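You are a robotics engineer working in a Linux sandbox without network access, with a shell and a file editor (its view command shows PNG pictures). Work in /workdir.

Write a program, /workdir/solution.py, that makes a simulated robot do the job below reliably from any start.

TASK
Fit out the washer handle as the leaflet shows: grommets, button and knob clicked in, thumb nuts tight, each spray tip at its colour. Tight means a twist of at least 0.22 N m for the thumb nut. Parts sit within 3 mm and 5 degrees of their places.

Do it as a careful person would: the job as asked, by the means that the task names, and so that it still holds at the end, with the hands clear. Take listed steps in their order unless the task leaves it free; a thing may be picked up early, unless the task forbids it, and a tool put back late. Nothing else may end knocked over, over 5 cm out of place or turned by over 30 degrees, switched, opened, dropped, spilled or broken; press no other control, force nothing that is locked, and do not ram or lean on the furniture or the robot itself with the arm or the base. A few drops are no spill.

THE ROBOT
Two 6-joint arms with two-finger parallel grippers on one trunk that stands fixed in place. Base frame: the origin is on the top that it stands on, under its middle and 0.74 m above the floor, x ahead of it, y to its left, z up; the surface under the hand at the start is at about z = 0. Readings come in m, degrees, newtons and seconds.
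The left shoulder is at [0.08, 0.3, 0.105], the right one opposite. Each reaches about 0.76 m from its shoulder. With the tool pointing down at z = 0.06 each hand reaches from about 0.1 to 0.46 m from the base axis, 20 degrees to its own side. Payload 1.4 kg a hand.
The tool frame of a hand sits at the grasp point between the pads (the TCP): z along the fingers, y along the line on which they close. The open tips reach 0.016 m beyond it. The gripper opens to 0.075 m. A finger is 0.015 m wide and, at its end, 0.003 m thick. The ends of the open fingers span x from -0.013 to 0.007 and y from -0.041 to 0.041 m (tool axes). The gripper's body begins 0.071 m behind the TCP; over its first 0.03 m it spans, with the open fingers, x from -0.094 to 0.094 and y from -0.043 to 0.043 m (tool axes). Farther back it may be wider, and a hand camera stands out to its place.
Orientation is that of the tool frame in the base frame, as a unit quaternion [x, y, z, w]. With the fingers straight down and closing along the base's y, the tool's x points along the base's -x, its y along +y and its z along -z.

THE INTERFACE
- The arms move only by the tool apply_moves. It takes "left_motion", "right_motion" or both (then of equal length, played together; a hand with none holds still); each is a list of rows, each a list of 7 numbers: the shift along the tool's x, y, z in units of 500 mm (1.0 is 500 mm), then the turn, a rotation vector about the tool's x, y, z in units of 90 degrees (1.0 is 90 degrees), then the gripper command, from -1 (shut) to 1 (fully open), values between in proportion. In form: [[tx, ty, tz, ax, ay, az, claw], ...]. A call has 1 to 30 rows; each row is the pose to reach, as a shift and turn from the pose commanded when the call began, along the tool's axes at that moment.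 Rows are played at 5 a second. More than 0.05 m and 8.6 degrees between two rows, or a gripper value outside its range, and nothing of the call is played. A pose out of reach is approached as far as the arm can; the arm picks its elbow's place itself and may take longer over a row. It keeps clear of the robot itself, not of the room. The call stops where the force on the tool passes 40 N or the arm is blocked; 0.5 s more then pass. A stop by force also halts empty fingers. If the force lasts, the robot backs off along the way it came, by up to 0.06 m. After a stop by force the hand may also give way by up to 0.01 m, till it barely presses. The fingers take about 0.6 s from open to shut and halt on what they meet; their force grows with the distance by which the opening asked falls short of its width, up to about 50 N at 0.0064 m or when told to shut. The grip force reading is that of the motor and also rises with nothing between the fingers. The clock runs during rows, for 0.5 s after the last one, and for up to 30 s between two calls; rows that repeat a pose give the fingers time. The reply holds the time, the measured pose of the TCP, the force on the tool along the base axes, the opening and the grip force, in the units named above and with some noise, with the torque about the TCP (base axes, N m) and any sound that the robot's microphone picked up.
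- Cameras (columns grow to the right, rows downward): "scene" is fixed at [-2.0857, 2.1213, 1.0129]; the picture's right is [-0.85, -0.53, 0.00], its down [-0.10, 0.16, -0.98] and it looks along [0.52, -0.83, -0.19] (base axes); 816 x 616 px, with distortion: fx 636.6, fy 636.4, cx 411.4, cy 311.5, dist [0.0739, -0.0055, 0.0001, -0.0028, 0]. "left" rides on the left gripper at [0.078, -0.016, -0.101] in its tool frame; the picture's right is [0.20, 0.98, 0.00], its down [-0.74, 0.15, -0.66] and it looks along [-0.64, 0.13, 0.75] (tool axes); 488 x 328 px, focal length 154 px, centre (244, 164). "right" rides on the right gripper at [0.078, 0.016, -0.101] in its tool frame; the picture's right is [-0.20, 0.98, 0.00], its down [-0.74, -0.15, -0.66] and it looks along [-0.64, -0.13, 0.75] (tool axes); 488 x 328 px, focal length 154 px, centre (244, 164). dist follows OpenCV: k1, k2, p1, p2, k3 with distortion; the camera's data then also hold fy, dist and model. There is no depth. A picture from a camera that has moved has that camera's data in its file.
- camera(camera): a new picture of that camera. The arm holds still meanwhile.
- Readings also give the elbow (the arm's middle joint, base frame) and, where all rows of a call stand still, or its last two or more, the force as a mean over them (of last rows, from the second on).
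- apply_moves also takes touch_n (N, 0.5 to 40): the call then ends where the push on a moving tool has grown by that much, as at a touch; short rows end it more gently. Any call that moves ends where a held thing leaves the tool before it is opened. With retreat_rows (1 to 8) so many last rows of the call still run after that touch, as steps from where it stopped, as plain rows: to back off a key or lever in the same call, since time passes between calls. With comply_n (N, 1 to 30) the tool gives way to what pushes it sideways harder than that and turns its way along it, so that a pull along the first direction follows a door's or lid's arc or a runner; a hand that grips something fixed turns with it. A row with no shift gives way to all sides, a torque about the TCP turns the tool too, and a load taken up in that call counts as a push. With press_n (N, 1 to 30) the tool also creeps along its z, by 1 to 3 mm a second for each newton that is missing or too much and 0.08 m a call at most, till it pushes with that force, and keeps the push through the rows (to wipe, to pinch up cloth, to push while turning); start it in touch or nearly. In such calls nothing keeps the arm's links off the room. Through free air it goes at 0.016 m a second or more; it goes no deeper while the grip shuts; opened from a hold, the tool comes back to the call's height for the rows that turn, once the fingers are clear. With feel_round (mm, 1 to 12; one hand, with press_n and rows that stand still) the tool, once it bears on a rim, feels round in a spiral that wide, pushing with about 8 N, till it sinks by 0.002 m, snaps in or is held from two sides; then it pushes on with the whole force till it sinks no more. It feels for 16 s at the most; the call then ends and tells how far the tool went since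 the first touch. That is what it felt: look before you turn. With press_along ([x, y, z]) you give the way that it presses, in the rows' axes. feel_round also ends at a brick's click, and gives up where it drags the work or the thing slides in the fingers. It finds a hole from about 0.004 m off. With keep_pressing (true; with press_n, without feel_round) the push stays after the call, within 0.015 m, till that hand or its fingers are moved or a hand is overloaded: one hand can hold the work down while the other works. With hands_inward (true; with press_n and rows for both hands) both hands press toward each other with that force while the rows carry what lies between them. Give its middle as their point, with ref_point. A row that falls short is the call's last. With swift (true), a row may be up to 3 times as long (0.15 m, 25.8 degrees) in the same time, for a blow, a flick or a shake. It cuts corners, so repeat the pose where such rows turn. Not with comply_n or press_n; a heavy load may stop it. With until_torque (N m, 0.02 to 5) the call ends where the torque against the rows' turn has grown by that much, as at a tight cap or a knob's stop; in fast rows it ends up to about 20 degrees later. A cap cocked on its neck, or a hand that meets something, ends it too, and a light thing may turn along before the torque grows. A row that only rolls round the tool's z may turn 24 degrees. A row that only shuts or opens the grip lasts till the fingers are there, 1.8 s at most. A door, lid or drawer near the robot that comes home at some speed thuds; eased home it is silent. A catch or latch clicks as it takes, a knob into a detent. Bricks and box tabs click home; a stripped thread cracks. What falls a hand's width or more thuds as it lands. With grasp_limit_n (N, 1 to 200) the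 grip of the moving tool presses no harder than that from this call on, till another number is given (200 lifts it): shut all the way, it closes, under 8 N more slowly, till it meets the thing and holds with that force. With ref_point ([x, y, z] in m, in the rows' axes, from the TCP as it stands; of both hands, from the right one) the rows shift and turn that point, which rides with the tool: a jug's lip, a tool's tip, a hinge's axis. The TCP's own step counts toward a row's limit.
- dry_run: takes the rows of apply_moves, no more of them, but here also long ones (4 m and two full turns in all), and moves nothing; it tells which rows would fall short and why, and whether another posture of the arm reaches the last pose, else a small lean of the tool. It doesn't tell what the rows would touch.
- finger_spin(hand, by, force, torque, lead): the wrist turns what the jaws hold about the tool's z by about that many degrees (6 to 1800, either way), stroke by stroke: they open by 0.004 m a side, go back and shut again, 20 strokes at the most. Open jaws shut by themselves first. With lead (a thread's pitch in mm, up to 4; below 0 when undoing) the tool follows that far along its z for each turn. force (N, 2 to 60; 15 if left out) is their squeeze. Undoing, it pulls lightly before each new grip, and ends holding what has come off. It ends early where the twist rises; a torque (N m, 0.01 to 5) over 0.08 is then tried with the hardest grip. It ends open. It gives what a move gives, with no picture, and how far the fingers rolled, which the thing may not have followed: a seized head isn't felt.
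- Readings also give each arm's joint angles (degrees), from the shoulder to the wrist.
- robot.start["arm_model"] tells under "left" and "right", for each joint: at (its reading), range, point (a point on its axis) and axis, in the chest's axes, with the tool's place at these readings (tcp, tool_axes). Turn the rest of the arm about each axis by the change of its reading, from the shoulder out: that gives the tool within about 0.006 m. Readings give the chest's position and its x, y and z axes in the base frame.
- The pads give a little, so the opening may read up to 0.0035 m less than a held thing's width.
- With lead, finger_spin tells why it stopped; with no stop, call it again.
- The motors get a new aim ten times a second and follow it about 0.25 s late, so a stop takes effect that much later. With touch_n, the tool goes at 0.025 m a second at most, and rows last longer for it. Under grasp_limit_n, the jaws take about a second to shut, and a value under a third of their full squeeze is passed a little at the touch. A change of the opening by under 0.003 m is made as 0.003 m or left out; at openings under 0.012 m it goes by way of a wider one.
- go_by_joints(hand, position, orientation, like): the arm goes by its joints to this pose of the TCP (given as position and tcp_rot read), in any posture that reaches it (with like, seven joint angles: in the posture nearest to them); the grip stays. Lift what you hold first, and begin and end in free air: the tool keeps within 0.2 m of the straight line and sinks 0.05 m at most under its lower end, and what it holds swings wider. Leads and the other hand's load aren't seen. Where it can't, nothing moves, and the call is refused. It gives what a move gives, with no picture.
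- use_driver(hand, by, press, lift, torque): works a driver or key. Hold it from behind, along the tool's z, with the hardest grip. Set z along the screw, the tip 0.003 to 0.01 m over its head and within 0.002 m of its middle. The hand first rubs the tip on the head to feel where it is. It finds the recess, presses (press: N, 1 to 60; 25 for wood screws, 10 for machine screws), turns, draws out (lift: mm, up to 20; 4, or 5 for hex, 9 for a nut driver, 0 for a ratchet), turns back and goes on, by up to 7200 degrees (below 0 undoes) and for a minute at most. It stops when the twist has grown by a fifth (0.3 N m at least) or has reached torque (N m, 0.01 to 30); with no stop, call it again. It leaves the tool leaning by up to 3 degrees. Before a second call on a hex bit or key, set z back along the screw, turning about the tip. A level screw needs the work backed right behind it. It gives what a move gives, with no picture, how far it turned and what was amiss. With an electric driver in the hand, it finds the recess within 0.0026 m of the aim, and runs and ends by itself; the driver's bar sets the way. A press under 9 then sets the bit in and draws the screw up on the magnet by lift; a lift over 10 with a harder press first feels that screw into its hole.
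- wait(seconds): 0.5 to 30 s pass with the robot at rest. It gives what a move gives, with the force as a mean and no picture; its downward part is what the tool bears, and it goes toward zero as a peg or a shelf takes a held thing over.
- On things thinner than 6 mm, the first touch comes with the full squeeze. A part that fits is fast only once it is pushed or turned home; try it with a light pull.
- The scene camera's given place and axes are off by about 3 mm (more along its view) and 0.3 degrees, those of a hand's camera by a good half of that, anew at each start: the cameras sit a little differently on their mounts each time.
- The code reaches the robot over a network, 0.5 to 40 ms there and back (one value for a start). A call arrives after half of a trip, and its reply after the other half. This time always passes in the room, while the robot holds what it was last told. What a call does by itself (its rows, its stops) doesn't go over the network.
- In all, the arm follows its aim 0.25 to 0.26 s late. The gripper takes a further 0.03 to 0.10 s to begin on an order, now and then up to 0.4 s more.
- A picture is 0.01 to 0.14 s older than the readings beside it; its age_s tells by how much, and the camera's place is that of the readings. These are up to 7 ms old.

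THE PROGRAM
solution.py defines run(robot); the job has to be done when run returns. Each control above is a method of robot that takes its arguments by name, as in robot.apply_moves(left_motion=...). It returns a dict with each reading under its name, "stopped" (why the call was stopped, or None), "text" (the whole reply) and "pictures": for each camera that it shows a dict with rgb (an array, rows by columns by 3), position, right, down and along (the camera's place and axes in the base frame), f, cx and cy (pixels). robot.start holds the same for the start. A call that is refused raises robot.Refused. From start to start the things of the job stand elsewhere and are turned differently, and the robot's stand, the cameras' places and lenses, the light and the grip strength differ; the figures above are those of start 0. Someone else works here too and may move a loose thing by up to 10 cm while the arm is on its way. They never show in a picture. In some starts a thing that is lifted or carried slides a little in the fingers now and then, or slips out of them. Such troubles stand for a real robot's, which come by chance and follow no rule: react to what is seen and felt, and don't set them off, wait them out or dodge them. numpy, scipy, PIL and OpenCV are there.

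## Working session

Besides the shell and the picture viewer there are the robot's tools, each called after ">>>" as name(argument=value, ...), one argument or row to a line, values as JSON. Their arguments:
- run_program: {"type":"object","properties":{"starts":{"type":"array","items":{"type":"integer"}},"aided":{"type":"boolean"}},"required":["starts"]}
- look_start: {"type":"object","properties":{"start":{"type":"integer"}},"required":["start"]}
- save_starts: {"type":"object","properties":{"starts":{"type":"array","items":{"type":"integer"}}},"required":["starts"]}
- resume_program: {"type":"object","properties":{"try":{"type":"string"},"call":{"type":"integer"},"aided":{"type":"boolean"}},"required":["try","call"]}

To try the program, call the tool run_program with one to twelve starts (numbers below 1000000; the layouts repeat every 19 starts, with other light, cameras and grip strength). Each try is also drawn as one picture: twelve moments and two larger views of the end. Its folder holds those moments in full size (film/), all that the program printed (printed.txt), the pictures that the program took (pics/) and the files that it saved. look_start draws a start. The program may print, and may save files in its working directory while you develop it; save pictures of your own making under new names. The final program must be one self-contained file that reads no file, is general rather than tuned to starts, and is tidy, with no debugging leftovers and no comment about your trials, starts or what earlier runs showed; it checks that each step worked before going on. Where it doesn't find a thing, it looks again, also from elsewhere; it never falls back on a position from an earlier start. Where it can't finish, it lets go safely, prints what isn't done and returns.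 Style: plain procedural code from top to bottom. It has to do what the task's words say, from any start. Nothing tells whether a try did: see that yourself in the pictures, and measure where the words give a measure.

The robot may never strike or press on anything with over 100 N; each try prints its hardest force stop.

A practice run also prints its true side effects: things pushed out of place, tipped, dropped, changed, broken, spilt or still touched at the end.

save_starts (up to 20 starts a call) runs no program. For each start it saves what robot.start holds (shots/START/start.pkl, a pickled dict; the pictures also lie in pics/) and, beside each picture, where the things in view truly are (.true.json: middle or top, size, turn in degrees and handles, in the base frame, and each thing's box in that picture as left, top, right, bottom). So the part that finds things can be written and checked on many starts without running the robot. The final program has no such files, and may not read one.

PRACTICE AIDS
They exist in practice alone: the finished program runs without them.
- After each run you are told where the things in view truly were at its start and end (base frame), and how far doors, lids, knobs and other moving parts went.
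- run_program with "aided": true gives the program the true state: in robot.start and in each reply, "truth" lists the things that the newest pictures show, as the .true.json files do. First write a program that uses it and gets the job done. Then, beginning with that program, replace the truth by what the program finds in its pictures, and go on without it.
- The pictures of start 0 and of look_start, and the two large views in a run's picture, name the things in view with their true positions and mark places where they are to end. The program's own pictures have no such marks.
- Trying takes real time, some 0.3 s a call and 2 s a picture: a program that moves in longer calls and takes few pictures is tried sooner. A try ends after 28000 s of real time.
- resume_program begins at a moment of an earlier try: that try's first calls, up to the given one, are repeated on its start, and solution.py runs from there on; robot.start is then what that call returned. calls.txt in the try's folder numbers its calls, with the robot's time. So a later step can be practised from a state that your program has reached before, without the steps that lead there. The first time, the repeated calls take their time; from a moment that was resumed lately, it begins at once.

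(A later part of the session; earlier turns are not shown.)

```bash
cd /workdir; cat src/p1_core.py src/p2_scene.py
```

```text
"""Fit out the washer handle as its leaflet shows.

All places are in the work frame: its origin lies on the bench under the middle of the handle's panel,
x points from the robot to the handle's grip, z up. Each arm calibrates itself against the panel and
the board in every picture that its hand camera takes.
"""
import contextlib
import functools
import itertools
import re
from types import SimpleNamespace

import cv2
import numpy as np
from scipy.linalg import block_diag
from scipy.spatial import ConvexHull
from scipy.spatial.transform import Rotation

cv2.setNumThreads(1)
DEG = np.pi / 180
UP = np.array([0.0, 0.0, 1.0])


class Record(SimpleNamespace):
    """Named values. A record equals only itself."""
    __eq__, __hash__ = object.__eq__, object.__hash__


job = Record()

# ---------------------------------------------------------------- geometry


def rot_x(a):
    c, s = np.cos(a), np.sin(a)
    return np.array([[1, 0, 0], [0, c, -s], [0, s, c]])


def rot_y(a):
    c, s = np.cos(a), np.sin(a)
    return np.array([[c, 0, s], [0, 1, 0], [-s, 0, c]])


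def rot_z(a):
    c, s = np.cos(a), np.sin(a)
    return np.array([[c, -s, 0], [s, c, 0], [0, 0, 1]])


def turn(vector):
    return cv2.Rodrigues(np.asarray(vector, float))[0]


def turn_of(matrix):
    return Rotation.from_matrix(matrix).as_rotvec()


def norm(v):
    return np.sqrt(np.sum(np.square(v), axis=-1))


def unit(v):
    return v / (norm(v)[..., None] + 1e-12)


def cross(a, b):
    a, b = np.asarray(a), np.asarray(b)
    return a[..., [1, 2, 0]] * b[..., [2, 0, 1]] - a[..., [2, 0, 1]] * b[..., [1, 2, 0]]


def wrap(a):
    return (a + np.pi) % (2 * np.pi) - np.pi


def frame(position, rotation=None):
    T = np.eye(4)
    T[:3, 3] = position
    if rotation is not None:
        T[:3, :3] = rotation
    return T


def inverse(T):
    return frame(-T[:3, :3].T @ T[:3, 3], T[:3, :3].T)


def apply(T, points):
    return np.asarray(points, float) @ T[:3, :3].T + T[:3, 3]


def shifted(T, shift):
    return frame(T[:3, 3] + shift, T[:3, :3])


def nudged(T, step):
    """T shifted by step[:3] and turned about its own origin by step[3:], both in the outer frame."""
    return frame(T[:3, 3] + step[:3], turn(step[3:]) @ T[:3, :3])


def step_between(A, B):
    return np.r_[B[:3, 3] - A[:3, 3], turn_of(B[:3, :3] @ A[:3, :3].T)]


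def aligning(a, b):
    """The shortest turn that takes direction a to direction b."""
    axis = cross(a, b)
    if norm(axis) < 1e-9:
        axis = cross(a, [0.6, 0.64, 0.48]) * 1e-9
    return turn(unit(axis * 1e6) * np.arctan2(norm(cross(a, b)), np.dot(a, b)))


FINGERS_DOWN = np.diag([-1.0, 1.0, -1.0])


def tool_axes(heading, pitch=0.0, roll=0.0):
    """Fingers down, the camera facing the heading; with a pitch the fingertips point ahead."""
    return rot_z(heading) @ rot_y(-pitch) @ rot_x(roll) @ FINGERS_DOWN


# ---------------------------------------------------------------- the arms' kinematics

UPPER_ARM, FOREARM, WRIST_LINK = 0.264, np.array([0.245, 0.0, 0.06]), 0.074
HAND_LINK = np.array([-0.044, 0.0, -0.1663])
JOINT_LOW = np.array([-145, -86, -66, -176, -86, -116]) * DEG
JOINT_HIGH = np.array([145, 116, 83.5, -3.5, 86, 116]) * DEG
STIFFNESS = np.array([80.0, 80.0, 80.0, 10.0, 10.0, 10.0])
FRICTION = np.array([0.28, 0.45, 0.8, 0.7, 0.66, 0.63]) * DEG
LOAD_FRICTION = np.array([0, 0.078, 0, 0, 0, 0]) * DEG
BACKLASH = np.array([0.12, 0.04, 0.0, 0.03, 0.08, 0.08]) * DEG
LINK_WEIGHT = np.array([0.0, 1.4, 1.0, 0.45, 0.4, 0.6]) * 9.81

# An arm's calibration: base shift and turn, joint zeros, camera shift and turn, and sag per N m.
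BASE, ZEROS, MOUNT, SAG = slice(0, 6), slice(6, 12), slice(12, 18), slice(18, 24)
MODEL_MEAN = np.r_[np.zeros(18), np.array([0, 0.045, 0.12, 0.6, 1.2, 0]) * DEG]
MODEL_SPREAD = np.r_[0.3, 0.3, 0.008, np.array([0.25, 0.3, 10, 0.3, 0.7, 1.0, 2.5, 1.5, 2.5]) * DEG,
                     [0.0016] * 3, [0.15 * DEG] * 3, np.array([0.001, 0.03, 0.1, 0.5, 1.0, 0.001]) * DEG]


def chain(side, q):
    """The joints' points and axes and the tool's pose in the robot's base frame."""
    R0 = rot_z(q[0])
    R1, R2, R3 = R0 @ rot_y(q[1]), R0 @ rot_y(q[1] + q[2]), R0 @ rot_y(q[1] + q[2] + q[3])
    R5 = R3 @ rot_x(q[4]) @ rot_z(q[5])
    foot = np.array([0.06, 0.3 * side, 0.105])
    shoulder = foot + 0.02 * R0[:, 0]
    elbow = shoulder + UPPER_ARM * R1[:, 2]
    wrist = elbow + R2 @ FOREARM
    hand = wrist - WRIST_LINK * R3[:, 2]
    points = np.array([foot, shoulder, elbow, wrist, hand, hand])
    axes = np.array([UP, R0[:, 1], R0[:, 1], R0[:, 1], R3[:, 0], R5[:, 2]])
    return points, axes, frame(hand + R5 @ HAND_LINK, R5 @ FINGERS_DOWN)


def solve_joints(side, T):
    """The joint angles for tool poses (..., 4, 4) in the base frame; NaN where out of reach."""
    R = T[..., :3, :3] @ FINGERS_DOWN
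    w = T[..., :3, 3] - R @ HAND_LINK - [0.06, 0.3 * side, 0.105]
    q0 = np.arctan2(w[..., 1], w[..., 0])
    c, s = np.cos(q0)[..., None], np.sin(q0)[..., None]
    ahead, across = c * R[..., 0, :] + s * R[..., 1, :], c * R[..., 1, :] - s * R[..., 0, :]
    pitch = np.arctan2(ahead[..., 2], R[..., 2, 2])
    x = norm(w[..., :2]) - 0.02 + WRIST_LINK * np.sin(pitch)
    z = w[..., 2] + WRIST_LINK * np.cos(pitch)
    a, b, d = UPPER_ARM, norm(FOREARM), np.hypot(x, z)
    with np.errstate(invalid="ignore"):
        q1 = np.arctan2(x, z) - np.arccos((a * a + d * d - b * b) / (2 * a * d))
        q2 = np.pi - np.arccos((a * a + b * b - d * d) / (2 * a * b)) - np.arctan2(FOREARM[0], FOREARM[2])
    q4 = np.arcsin(np.clip(-across[..., 2], -1, 1))
    return np.stack([q0, q1, q2, pitch - q1 - q2, q4, np.arctan2(across[..., 0], across[..., 1])], -1)


def weight_torque(side, q):
    points, axes, tool = chain(side, q)
    middles = np.vstack([(points[:5] + points[1:]) / 2, apply(tool, [-0.04, 0, -0.1])])
    weight = np.cumsum(LINK_WEIGHT[::-1])[::-1]
    moment = np.cumsum((middles * LINK_WEIGHT[:, None])[::-1], 0)[::-1] - points * weight[:, None]
    return np.sum(cross(moment, -UP) * axes, 1)


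def base_frame(model):
    return frame(model[:3], turn(model[3:6]))


def true_chain(arm, q, lag, model=None, torque=None):
    """As chain, but for the calibrated arm and in the work frame."""
    model = arm.model if model is None else model
    torque = weight_torque(arm.side, q) if torque is None else torque
    points, axes, tool = chain(arm.side, q + model[ZEROS] + model[SAG] * torque - lag)
    base = base_frame(model)
    return apply(base, points), axes @ base[:3, :3].T, base @ tool


def tool_pose(arm):
    """Where the tool is now: by the calibrated joints, corrected by the last picture."""
    return arm.fix @ true_chain(arm, arm.q, arm.lag)[2]


def rough_joints(arm, T):
    torque = np.array([0, 6.0, 5.0, 0.2, 0, 0])
    return solve_joints(arm.side, inverse(base_frame(arm.model)) @ T) - arm.model[ZEROS] - arm.model[SAG] * torque


def joints_for(arm, T):
    q = solve_joints(arm.side, inverse(arm.fix @ base_frame(arm.model)) @ T) - arm.model[ZEROS]
    return q - arm.model[SAG] * weight_torque(arm.side, q)


def joint_room(q):
    """The least distance of any joint from its limit; negative where the pose is out of reach."""
    return np.nan_to_num(np.minimum(q - JOINT_LOW, JOINT_HIGH - q).min(-1), nan=-1.0)


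def jacobian(arm, q, point):
    points, axes, _ = true_chain(arm, q, 0.0)
    return np.vstack([cross(axes, point - points).T, axes.T])


def camera_mount(arm, model=None):
    return nudged(arm.mount, (arm.model if model is None else model)[MOUNT])


def camera_model(arm, q, lag, torque, model):
    """The hand camera's pose and how it changes with each number of the calibration."""
    points, axes, tool = true_chain(arm, q, lag, model, torque)
    camera = tool @ camera_mount(arm, model)
    eye = camera[:3, 3]
    J = np.zeros((6, 24))
    J[:, BASE] = np.eye(6)
    J[:3, 3:6] = cross(np.eye(3), eye - model[:3]).T
    J[:, ZEROS] = np.vstack([cross(axes, eye - points).T, axes.T])
    J[:3, 12:15] = J[3:, 15:18] = tool[:3, :3]
    J[:, SAG] = J[:, ZEROS] * torque
    return camera, J


def calibrate(arm, rounds=1):
    """Fit the arm's calibration to all camera poses that its pictures have given."""
    for _ in range(rounds):
        H = np.diag(arm.spread ** -2.0)
        g = H @ (arm.mean - arm.model)
        for seen, weight in arm.finger_sightings:
            H[MOUNT, MOUNT] += weight
            g[MOUNT] += weight @ (seen - arm.model[MOUNT])
        for q, lag, torque, seen, weight in arm.sightings:
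            camera, J = camera_model(arm, q, lag, torque, arm.model)
            miss = step_between(camera, seen)
            if rounds == 1:
                weight = weight / max(1.0, miss @ weight @ miss / 15)
            H += J.T @ weight @ J
            g += J.T @ weight @ miss
        arm.doubt = np.linalg.inv(H)
        arm.model = arm.model + arm.doubt @ g


# ---------------------------------------------------------------- moving

OPEN_WIDTH = 0.075


def take_readings(reply):
    for arm in job.arms:
        j, s = np.array(reply[arm.name + "_joint angles"]), arm.side
        q = np.array([-s * j[0], j[1], j[3] - 90, j[4] - 90, s * (j[5] - 90), s * j[6]]) * DEG
        points, axes, tool = chain(s, q)
        J = cross(axes, tool[:3, 3] - points).T
        q += np.linalg.solve(J.T @ J + 0.02 * np.eye(6), J.T @ (reply[arm.name + "_position"] - tool[:3, 3]))
        if arm.q is not None:
            arm.lag = np.clip(arm.lag + q - arm.q, -BACKLASH, BACKLASH)
        arm.q = q
        arm.width = reply[arm.name + "_gripper_width"]
    job.reply = reply
    job.heard += re.findall(r"\w+", " ".join(re.findall(r"heard: (.*)", reply["text"])))
    return reply


def anchor(arm):
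    """Command the pose that the arm stands in, so that the commanded pose is known again."""
    aim = np.clip(arm.q, JOINT_LOW, JOINT_HIGH)
    T = chain(arm.side, aim)[2]
    with contextlib.suppress(job.robot.Refused):
        take_readings(job.robot.go_by_joints(hand=arm.name, position=T[:3, 3].tolist(),
                                             orientation=Rotation.from_matrix(T[:3, :3]).as_quat().tolist(),
                                             like=list(job.reply[arm.name + "_joint angles"])))
        arm.aim = aim
    arm.anchored, arm.calls = True, 0


def small_steps(side, a, b):
    """Joint aims from a to b, each within a row's limits of the one before."""
    for count in itertools.count(1):
        aims = [a + (b - a) * k / count for k in range(count + 1)]
        poses = [chain(side, aim)[2] for aim in aims]
        steps = np.array([step_between(A, B) for A, B in zip(poses, poses[1:])])
        if norm(steps[:, :3]).max() < 0.048 and norm(steps[:, 3:]).max() < 8.2 * DEG:
            return aims[1:]


def play(arm, aims, width=None):
    """Send joint aims as rows. Gives whether all of them were played."""
    if width is not None:
        arm.claw = float(np.clip(2 * width / OPEN_WIDTH - 1, -1, 1))
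    if np.isnan(aims).any():
        return False
    if not arm.anchored:
        anchor(arm)
    aims = [arm.aim, *np.clip(aims, JOINT_LOW - DEG, JOINT_HIGH + DEG)]
    fine = [aim for a, b in zip(aims, aims[1:]) for aim in small_steps(arm.side, a, b)]
    for first in range(0, len(fine), 20):
        start = inverse(chain(arm.side, arm.aim)[2])
        poses = [start @ chain(arm.side, aim)[2] for aim in fine[first:first + 20]]
        rows = [np.r_[T[:3, 3] / 0.5, turn_of(T[:3, :3]) / (np.pi / 2), arm.claw].tolist() for T in poses]
        try:
            reply = take_readings(job.robot.apply_moves(**{arm.name + "_motion": rows}))
        except job.robot.Refused:
            note("REFUSED")
            return False
        note(*["STOP " + line[:150] for line in reply["text"].split("\n") if "out of reach" in line or line.startswith("stopped")])
        if arm.held and ("left the tool" in str(reply["stopped"]) or arm.width < 0.004):
            arm.held.last, arm.held = tool_pose(arm)[:3, 3], None
        if reply["stopped"] or "out of reach" in reply["text"]:
            arm.aim, arm.anchored = arm.q.copy(), False
            return False
        arm.aim, arm.calls = fine[first:first + 20][-1], arm.calls + 1
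    return True


def friction_of(arm, q):
    """By how much each joint's aim has to lead it before it moves."""
    return FRICTION + LOAD_FRICTION * np.abs(weight_torque(arm.side, q))


def with_friction(arm, path):
    """Aims that lead each joint by its friction, so that the joints themselves follow the path."""
    aims, last, friction = [], arm.q, friction_of(arm, path[-1])
    lead, lag = np.zeros(6), arm.lag
    for q in path:
        moving = np.abs(q - last) > 0.1 * DEG
        lead = np.where(moving, np.sign(q - last) * friction, lead)
        lag = np.where(moving, np.sign(q - last) * BACKLASH, lag)
        last = np.where(moving, q, last)
        aims.append(q + lead + lag)
    return aims


def line(A, B, stride):
    step = step_between(A, B)
    count = int(max(norm(step[:3]) / stride, norm(step[3:]) / (6.5 * DEG))) + 1
    return [nudged(A, step * (k + 1) / count) for k in range(count)]


def follow(arm, poses):
    path = [q for q in (joints_for(arm, T) for T in poses) if not np.isnan(q).any()]
    if not path:
        return False
    aims = with_friction(arm, path)
    return play(arm, aims + aims[-1:]) and len(path) == len(poses)


def move_straight(arm, goal, stride=0.02):
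    return follow(arm, line(tool_pose(arm), goal, stride))


def approach(arm, goal):
    """Go straight to just over a pose, slowing down on the way."""
    goal = shifted(goal, 0.0015 * UP)
    way = step_between(goal, tool_pose(arm))
    return follow(arm, [nudged(goal, way * left) for left in (0.65, 0.38, 0.2, 0.08, 0)])


def set_grip(arm, width):
    return play(arm, [arm.aim] * 2, width)


def adjust(arm, change):
    """Turn some joints by small angles, taking up their friction and backlash first. The others stay stuck."""
    way, lead, friction = np.sign(change), arm.aim - arm.q, friction_of(arm, arm.q)
    lead = way * np.clip(lead * way, 0.9 * friction, [1.7, 1.7, 1.7, 3, 3, 3] * friction)
    aim = arm.q + np.where(change != 0, change + lead + way * BACKLASH - arm.lag, 0)
    return play(arm, [aim, aim])


def touchdown(arm, point, height):
    """The joints and the tool's pose once the shoulder alone has brought a point of the tool to a height."""
    q = arm.q.copy()
    for _ in range(4):
        pose = arm.fix @ true_chain(arm, q, arm.lag)[2]
        q[1] += (height - apply(pose, point)[2]) / jacobian(arm, q, apply(pose, point))[2, 1]
    return q, pose


def over(arm, goal, gap):
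    """The joints from which the shoulder alone lowers the tool by the gap, into the goal pose."""
    q = joints_for(arm, goal)
    return q + np.eye(6)[1] * gap / jacobian(arm, np.nan_to_num(q), goal[:3, 3])[2, 1]


def settle(arm, goal, point=(0, 0, 0), gap=0.0, across=0.0012, height=0.0012, lean=2.5 * DEG, yaw=0.0, tries=6):
    """Bring a point of the tool to its place in the goal pose, or the gap above it on the shoulder's arc.
< truncated lines 398-465 >
...lse)
    return np.c_[x + radius * np.cos(t), y + radius * np.sin(t), z + 0 * t, -np.sin(t), np.cos(t), 0 * t]


def rectangle(x0, x1, y0, y1, z, gap, inset=0.0):
    corners = np.array([[x0, y0, z], [x1, y0, z], [x1, y1, z], [x0, y1, z], [x0, y0, z]])
    return np.vstack([segment(a + unit(b - a) * inset, b - unit(b - a) * inset, gap)
                      for a, b in zip(corners, corners[1:])])


def with_contrast(edges, contrast=(0, 0, 0)):
    """Add how the colour changes from outside to inside an outline; zeros where that is not known."""
    return np.hstack([edges, np.tile(unit(np.array(contrast, float)), (len(edges), 1))])


def ray_spans(solid, starts, ways, shrink=0.0):
    """Where rays enter and leave a solid, in multiples of their ways; a miss enters after it leaves."""
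    if solid.pose is not None:
        starts, ways = (starts - solid.pose[:3, 3]) @ solid.pose[:3, :3], ways @ solid.pose[:3, :3]
    ways = ways + 1e-12
    axes = slice(0, 3) if solid.kind == "box" else slice(2, 3)
    a = (solid.low[axes] + shrink - starts[..., axes]) / ways[..., axes]
    b = (solid.high[axes] - shrink - starts[..., axes]) / ways[..., axes]
    enter, leave = np.minimum(a, b).max(-1), np.maximum(a, b).min(-1)
    if solid.kind == "box":
        return enter, leave
    x, y, dx, dy = starts[..., 0] - solid.at[0], starts[..., 1] - solid.at[1], ways[..., 0], ways[..., 1]
    dd, along, off = dx * dx + dy * dy, x * dx + y * dy, x * x + y * y
    square = along * along - dd * (off - (solid.radius - shrink) ** 2)
    root = np.sqrt(np.maximum(square, 0))
    enter = np.maximum((-along - root) / dd, enter)
    leave = np.where(square > 0, np.minimum((root - along) / dd, leave), enter - 1)
    if solid.bore:
        root = np.sqrt(np.maximum(along * along - dd * (off - (solid.bore + shrink) ** 2), 0))
        inner, outer = (-along - root) / dd, (root - along) / dd
        enter, leave = (np.where((enter > inner) & (enter < outer), outer, enter),
                        np.where((leave > inner) & (leave < outer), inner, leave))
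    return enter, leave


def hidden(points, eye, solids, shrink=0.0002):
    covered = np.zeros(len(points), bool)
    for solid in solids:
        enter, leave = ray_spans(solid, points, eye - points, shrink)
        covered |= (leave > np.maximum(enter, 0)) & (enter < 1)
    return covered


# ---------------------------------------------------------------- the handle on its board

BOARD_Z, RACK_Z, PANEL_Z = 0.012, 0.032, 0.0462
TIP_COLOURS = ["red", "yellow", "green", "white", "blue"]
TIP_HOLES = [np.array([0.06, 0.1 - 0.05 * k]) for k in range(5)]
BUTTON_HOLE, SPINDLE, CLEANER_HOLE = np.array([-0.04, 0.065]), np.array([-0.04, 0.0]), np.array([-0.04, -0.065])
STUD_X, PIN_X, STUD_Y = -0.06, -0.03, 0.145
RACK_HOLES = [np.array([-0.105 + 0.05 * k, -0.34]) for k in range(5)]
LABEL_X = 0.0334

BOARD = box(-0.14, 0.18, -0.43, 0.43, 0, BOARD_Z)
RACK = box(-0.125, 0.165, -0.355, -0.325, BOARD_Z, RACK_Z)
PANEL = box(-0.09, 0.09, -0.19, 0.19, PANEL_Z - 0.004, PANEL_Z)
TUBES = [box(-0.12, 0.15, s * 0.19 - 0.016, s * 0.19 + 0.016, BOARD_Z, 0.04) for s in (-1, 1)]
TUBES.append(box(0.133, 0.167, -0.19, 0.19, BOARD_Z, 0.04))
FIXTURE = [BOARD, RACK, PANEL] + TUBES
BENCH = box(-1, 1, -2, 2, -0.2, 0)
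POSTS = [drum(0.003, PANEL_Z, PANEL_Z + height, x=x, y=y) for height, x, y in
         [(0.021, STUD_X, STUD_Y), (0.021, STUD_X, -STUD_Y), (0.009, PIN_X, STUD_Y), (0.009, PIN_X, -STUD_Y),
          (0.012, *SPINDLE)]]
# The leaflet and the washing behind the board.
BACKDROP = [box(0, 0.2, -0.22, 0.22, -0.1, 0.33, pose=frame([0.198, 0, 0], rot_y(36 * DEG))),
            box(0.205, 0.42, -0.51, -0.25, 0, 0.07), box(0.24, 0.42, -0.51, -0.25, 0, 0.145)]

LABEL_COLOURS = np.array([(180, 35, 35), (220, 185, 30), (50, 140, 60), (200, 200, 200), (50, 80, 180)])
PANEL_EDGES = np.vstack(
    [with_contrast(rectangle(-0.09, 0.09, -0.19, 0.19, PANEL_Z, 0.008, 0.004), (-1, -1, -1)),
     with_contrast(circle(*BUTTON_HOLE, PANEL_Z, 0.0102, 0.003)),
     with_contrast(circle(*CLEANER_HOLE, PANEL_Z, 0.0033, 0.002), (-1, -1, -1))]
    + [with_contrast(circle(*hole, PANEL_Z, 0.0095, 0.004)) for hole in TIP_HOLES]
    + [with_contrast(rectangle(LABEL_X - 0.0079, LABEL_X + 0.0079, y - 0.0204, y + 0.0204, PANEL_Z + 0.0005,
                               0.003, 0.003), colour - 62) for (_, y), colour in zip(TIP_HOLES, LABEL_COLOURS)])
BOARD_EDGES = np.vstack(
    [with_contrast(rectangle(-0.137, 0.177, -0.427, 0.427, BOARD_Z, 0.012, 0.004), (0.5, 0.6, 1)),
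     with_contrast(rectangle(-0.125, 0.165, -0.355, -0.325, RACK_Z, 0.008, 0.002))]
    + [with_contrast(circle(*hole, RACK_Z, 0.006, 0.004)) for hole in RACK_HOLES])


def board_edges():
    """The board's edges in the work frame, which moves with the handle."""
    return np.c_[apply(job.board, BOARD_EDGES[:, :3]), BOARD_EDGES[:, 3:]]


def rack_holes():
    return apply(job.board, np.c_[RACK_HOLES, [RACK_Z] * len(RACK_HOLES)])[:, :2]


# ---------------------------------------------------------------- pictures

POSE_NOISE = np.diag(np.r_[[0.0006] * 3, [0.15 * DEG] * 3] ** 2)


def project(view, points):
    local = (points - view.pose[:3, 3]) @ view.pose[:3, :3]
    return local[..., :2] / np.maximum(local[..., 2:], 1e-3) * view.f + view.centre, local[..., 2]


def sample(image, pixels, how=cv2.INTER_LINEAR):
    pixels = pixels.astype(np.float32)
    return cv2.remap(image, pixels[..., 0], pixels[..., 1], how)


def in_sight(view, pixels, depth):
    """Whether pixels lie in the picture and are not covered by the hand."""
    height, width = view.free.shape
    u, v = np.clip(pixels[..., 0], 0, width - 1), np.clip(pixels[..., 1], 0, height - 1)
    return (depth > 0.02) & view.free[np.rint(v).astype(int), np.rint(u).astype(int)]


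def find_edges(view, edges, reach):
    """Search the picture across each model edge. Gives the edges found, their pixels, normals and weights."""
    pixels, depth = project(view, edges[:, :3])
    keep = np.flatnonzero(in_sight(view, pixels, depth))
    if not len(keep):
        return keep, np.zeros((0, 2)), np.zeros((0, 2)), np.zeros(0)
    pixels = pixels[keep]
    along = unit(project(view, edges[keep, :3] + 1e-4 * edges[keep, 3:6])[0] - pixels)
    normals = along[:, ::-1] * [1, -1]
    offsets = np.arange(-reach - 1, reach + 1.01, 0.5)
    grid = pixels[:, None] + offsets[:, None] * normals[:, None]
    profile = sum(sample(view.image, grid + k * along[:, None], cv2.INTER_CUBIC) for k in (-0.5, 0.5)) / 2
    change, contrast, offsets = profile[:, 2:] - profile[:, :-2], edges[keep, None, 6:9], offsets[2:-2]
    slope = np.where(contrast.any(-1), np.maximum(np.sum(change * contrast, -1), 0), norm(change))
    left, mid, right = slope[:, :-2], slope[:, 1:-1], slope[:, 2:]
    score = np.where((mid >= left) & (mid >= right), np.sqrt(mid) * np.exp(-(offsets / reach) ** 2 * 0.6), 0)
    best = (np.arange(len(keep)), score.argmax(1))
    offset = offsets[best[1]] + 0.25 * (left - right)[best] / np.minimum((left - 2 * mid + right)[best], -1e-6)
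    weights = np.where((score[best] > 0) & (mid[best] > 7), np.minimum(mid[best] / 22, 1), 0)
    return keep, pixels + normals * offset[:, None], normals, weights


def edge_misses(view, points, pixels, normals):
    """How far the found edges lie from the points, and how a shift of each point changes that."""
    at, depth = project(view, points)
    gradient = np.c_[normals * view.f, -np.sum(normals * (at - view.centre), 1)] / depth[:, None]
    return np.sum((pixels - at) * normals, 1), gradient @ view.pose[:3, :3].T


def fit_camera(view, start, doubt, reaches, edges=None):
    """Fit the camera's pose to some edges, or all the fixture's. Gives the fit's weight, its hits and their share."""
    expected, prior = view.pose, np.linalg.inv(doubt)
    view.pose, eye = start, start[:3, 3]
    edges = np.vstack([PANEL_EDGES, board_edges()]) if edges is None else edges
    edges = edges[norm(edges[:, :3] - eye) < 0.5]
    edges = edges[~hidden(edges[:, :3], eye, view.covers)]
    for reach in reaches:
        keep, pixels, normals, weights = find_edges(view, edges, reach)
        points = edges[keep, :3]
        if reach > 6:
            on_label = np.abs(points[:, 2] - PANEL_Z - 0.0005) < 1e-4
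            weights = weights * edges[keep, 6:].any(1) * np.where(on_label, 0.3, 1)
        for _ in range(3):
            miss, gradient = edge_misses(view, points, pixels, normals)
            J = -np.hstack([gradient, cross(points - view.pose[:3, 3], gradient)])
            w = weights / (1 + (miss / (0.22 * reach)) ** 2) ** (2 if reach < 6 else 1) / (0.4 * min(reach, 6)) ** 2
            H = J.T @ (J * w[:, None])
            step = np.linalg.solve(H + prior, J.T @ (w * miss) + prior @ step_between(view.pose, expected))
            view.pose = nudged(view.pose, step)
    hits = np.sum((np.abs(miss) < 0.6) & (weights > 0))
    return H, hits, hits / max(len(keep), 1)


def snapshot(arm):
    """A picture of the arm's camera, placed where the calibration expects it."""
    picture = job.robot.camera(camera=arm.name)["pictures"][arm.name]
    read = frame(picture["position"], np.c_[picture["right"], picture["down"], picture["along"]])
    q = solve_joints(arm.side, read @ inverse(arm.mount))
    if not np.isnan(q).any():
        arm.lag, arm.q = np.clip(arm.lag + q - arm.q, -BACKLASH, BACKLASH), q
    view = Record(arm=arm, image=picture["rgb"].astype(np.float32), f=picture["f"], q=arm.q, lag=arm.lag,
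                  centre=np.array([picture["cx"], picture["cy"]]) - 0.5, width=arm.width,
                  torque=weight_torque(arm.side, arm.q), covers=[*FIXTURE], free=free_of_hand(arm, arm.width), maps=None)
    expect_camera(view)
    for part in job.parts:
        if part.pose is not None:
            view.covers += placed(part.kind.solids, tool_pose(arm) @ arm.grip if part is arm.held else part.pose)
    return view


def expect_camera(view):
    view.pose, J = camera_model(view.arm, view.q, view.lag, view.torque, view.arm.model)
    view.doubt = J @ view.arm.doubt @ J.T + POSE_NOISE


def sighting(view, weight):
    return view.q, view.lag, view.torque, view.pose, weight @ np.linalg.inv(np.eye(6) + POSE_NOISE @ weight)


def learn_from(view, weight):
    arm = view.arm
    arm.sightings.append(sighting(view, weight))
    if len(arm.sightings) > 60:
        del arm.sightings[job.random.integers(14, 44)]
    calibrate(arm, 3 if len(arm.sightings) < 6 else 1)


def look(arm, learn=True):
    """Take a picture, find the camera's pose in it and correct the arm's calibration by that."""
    view = snapshot(arm)
    expected = view.pose
    blur = np.sqrt(np.trace(view.doubt[:3, :3]) / 0.16 ** 2 + np.trace(view.doubt[3:, 3:])) * view.f
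    reaches = [r for r in (14, 9, 6, 4) if r < 2.2 * blur] + [3, 2, 1.5]
    weight, hits, share = fit_camera(view, expected, view.doubt * 2, reaches)
    view.fitted = hits > 25 and share > 0.45
    note(*["UNFIT %d %.2f" % (hits, share)] * (not view.fitted))
    if not view.fitted:
        view.pose = expected
    elif learn:
        learn_from(view, weight)
    arm.fix = view.pose @ inverse(camera_model(arm, view.q, view.lag, view.torque, arm.model)[0])
    return view


def recalibrate(arm, views):
    """Fit the arm's first pictures again, now that its calibration tells well where to search."""
    sightings = []
    for view in views:
        expect_camera(view)
        expected = view.pose
        weight, hits, share = fit_camera(view, expected, view.doubt * 4, (4, 3, 2, 1.5))
        view.fitted = hits > 25 and share > 0.45
        if view.fitted:
            sightings.append(sighting(view, weight))
        else:
            view.pose = expected
    arm.sightings, arm.fix = sightings or arm.sightings, np.eye(4)
    calibrate(arm)
    calibrate(arm)


def sight_fingers(view):
    """Learn from the open fingers' outline how the camera sits on the hand."""
    arm = view.arm
    own = Record(image=view.image, f=view.f, centre=view.centre, free=np.ones_like(view.free), covers=[],
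                 pose=camera_mount(arm))
    edges = finger_edges(arm.side, view.width)
    weight, _, share = fit_camera(own, own.pose, np.diag(MODEL_SPREAD[MOUNT] ** 2), (4, 3, 2, 1.5), edges)
    if share > 0.75:
        arm.finger_sightings.append((step_between(arm.mount, own.pose), weight / 12))


def top_view(view, xs, ys, z):
    grid = np.stack(np.broadcast_arrays(xs[:, None], ys[None, :], z), -1)
    pixels, depth = project(view, grid)
    return np.where(in_sight(view, pixels, depth)[..., None], sample(view.image, pixels), np.float32(70))


def find_panel(arm):
    """Find the panel by its row of coloured labels, with no calibration to go by. Gives the view."""
    view = snapshot(arm)
    cell, expected, guesses = 0.003, view.pose, []
    pattern = np.full((14, 92, 3), 62, np.float32)
    for k, colour in enumerate(LABEL_COLOURS[::-1]):
        left = round(39 + (k - 2) * 0.05 / cell)
        pattern[4:10, left:left + 14] = colour
    xs, ys = np.arange(-0.15, 0.25, cell), np.arange(-0.4, 0.4, cell)
    spread = np.array([0, 0, 0.008, 3 * DEG, 3 * DEG, 5 * DEG])
    for attempt in range(240):
        near = guesses[attempt % 4][1] if attempt >= 120 else expected
        view.pose = nudged(near, job.random.normal(size=6) * spread * (0.3 if attempt >= 120 else 1))
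        match = cv2.matchTemplate(top_view(view, xs, ys, PANEL_Z), pattern, cv2.TM_CCOEFF_NORMED)
        _, score, _, (column, row) = cv2.minMaxLoc(np.nan_to_num(match))
        guesses.append((score, shifted(view.pose, [LABEL_X - xs[row] - 6.5 * cell, -ys[column] - 45.5 * cell, 0])))
        guesses.sort(key=lambda guess: -guess[0])
    fits, labels = [], frame([LABEL_X, 0, PANEL_Z])
    for k, tilt in enumerate(np.arange(-9, 9.1, 1.5) * DEG):
        view.pose, start = expected, labels @ frame([0, 0, 0], rot_y(tilt)) @ inverse(labels) @ guesses[k % 3][1]
        fits.append((*fit_camera(view, start, view.doubt, (20, 15, 10, 7, 5, 4, 3, 2, 1.5)[k % 2:]), view.pose))
    weight, hits, share, view.pose = max(fits, key=lambda fit: fit[1])
    if guesses[0][0] < 0.5 or hits < 150 or share < 0.6:
        return None
    view.fitted = True
    learn_from(view, weight)
    calibrate(arm, 3)
    return view


def make_arm(name, side):
    right, along = unit(np.array([0.2028 * side, 0.9792, 0])), unit(np.array([-0.643, 0.1332 * side, 0.7541]))
    right = unit(right - along * (right @ along))
    mean = MODEL_MEAN.copy()
    mean[:2] = [-0.3, -0.1]
    return Record(name=name, side=side, q=None, aim=None, lag=np.zeros(6), claw=1.0, anchored=False, calls=0,
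                  parked=False, fix=np.eye(4), mean=mean, model=mean.copy(), spread=MODEL_SPREAD.copy(),
                  doubt=np.diag(MODEL_SPREAD ** 2), sightings=[], finger_sightings=[], held=None, grip=None,
                  failures=[], white=None,
                  mount=frame([0.078, -0.0161 * side, -0.1013], np.c_[right, cross(along, right), along]))
```

```bash
cd /workdir; sed -n 392,429p src/p1_core.py; sed -n 1,40p src/p2_scene.py
```

```text
    q = joints_for(arm, goal)
    return q + np.eye(6)[1] * gap / jacobian(arm, np.nan_to_num(q), goal[:3, 3])[2, 1]


def settle(arm, goal, point=(0, 0, 0), gap=0.0, across=0.0012, height=0.0012, lean=2.5 * DEG, yaw=0.0, tries=6):
    """Bring a point of the tool to its place in the goal pose, or the gap above it on the shoulder's arc.

    The big joints stick and slip by millimetres, so the wrist does the last of it. Gives how far it is off.
    """
    target = apply(goal, point)
    for attempt in range(tries + 1):
        rise = apply(tool_pose(arm), point)[2] - target[2] - gap
        q, pose = touchdown(arm, point, target[2]) if gap else (arm.q, tool_pose(arm))
        miss, twist = (target - apply(pose, point))[:2], step_between(pose, goal)[3:]
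        turned = 0 < yaw < abs(twist[2])
        change = np.zeros(6)
        if attempt == tries:
            break
        if norm(miss) > 0.006 or norm(twist) > lean and attempt < 2:
            change = np.nan_to_num(over(arm, goal, gap) + arm.lag - arm.q)
            change[np.abs(change) < 0.15 * DEG] = 0
        elif abs(rise) > height and attempt < tries - 2:
            change[1] = -rise / jacobian(arm, arm.q, target)[2, 1]
        elif norm(miss) > across or turned:
            J = jacobian(arm, q, target)[[0, 1, 5], 3:] * [[1], [1], [0.1 if yaw else 0]] * [1, 1, turned]
            change[3:] = np.linalg.solve(J.T @ J + 1e-4 * np.eye(3), J.T @ np.r_[miss, 0.1 * twist[2]])
            change[np.abs(change) < 0.04 * DEG] = 0
        if not change.any() or not adjust(arm, np.clip(change, -5 * DEG, 5 * DEG)):
            break
    return norm(miss)


def pushing(arm, goal, force, point):
    """The aim at which the tool, held up in the goal pose, pushes down at a point with a force."""
    q = joints_for(arm, goal)
    give = (jacobian(arm, np.nan_to_num(q), point)[:3].T @ (-force * UP)) * (1.1 / STIFFNESS + arm.model[SAG])
    friction = friction_of(arm, arm.q)
    return q + give + np.clip(give, -friction, friction)
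# ---------------------------------------------------------------- shapes and their edges


def box(x0, x1, y0, y1, z0, z1, paint=None, pose=None):
    return Record(kind="box", low=np.array([x0, y0, z0]), high=np.array([x1, y1, z1]), paint=paint, pose=pose)


def drum(radius, z0, z1, paint=None, x=0.0, y=0.0, bore=0.0, pose=None):
    return Record(kind="drum", low=np.array([x - radius, y - radius, z0]), high=np.array([x + radius, y + radius, z1]),
                  at=np.array([x, y]), radius=radius, bore=bore, paint=paint, pose=pose)


def placed(solids, T):
    return [Record(**{**vars(solid), "pose": T if solid.pose is None else T @ solid.pose}) for solid in solids]


def distance_to(solid, points):
    """How far points lie outside a solid; negative inside it."""
    if solid.pose is not None:
        points = (points - solid.pose[:3, 3]) @ solid.pose[:3, :3]
    out = np.maximum(solid.low - points, points - solid.high)
    if solid.kind == "drum":
        out = np.stack([norm(points[..., :2] - solid.at) - solid.radius, out[..., 2]], -1)
    return norm(np.maximum(out, 0)) + np.minimum(out.max(-1), 0)


def segment(a, b, gap):
    """Points along an edge, each with the edge's direction."""
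    a, b = np.array(a, float), np.array(b, float)
    count = max(1, int(norm(b - a) / gap))
    along = (np.arange(count)[:, None] + 0.5) / count
    return np.hstack([a + along * (b - a), np.tile(unit(b - a), (count, 1))])


def circle(x, y, z, radius, gap):
    t = np.linspace(0, 2 * np.pi, max(8, int(6.3 * radius / gap)), endpoint=False)
    return np.c_[x + radius * np.cos(t), y + radius * np.sin(t), z + 0 * t, -np.sin(t), np.cos(t), 0 * t]


def rectangle(x0, x1, y0, y1, z, gap, inset=0.0):
```

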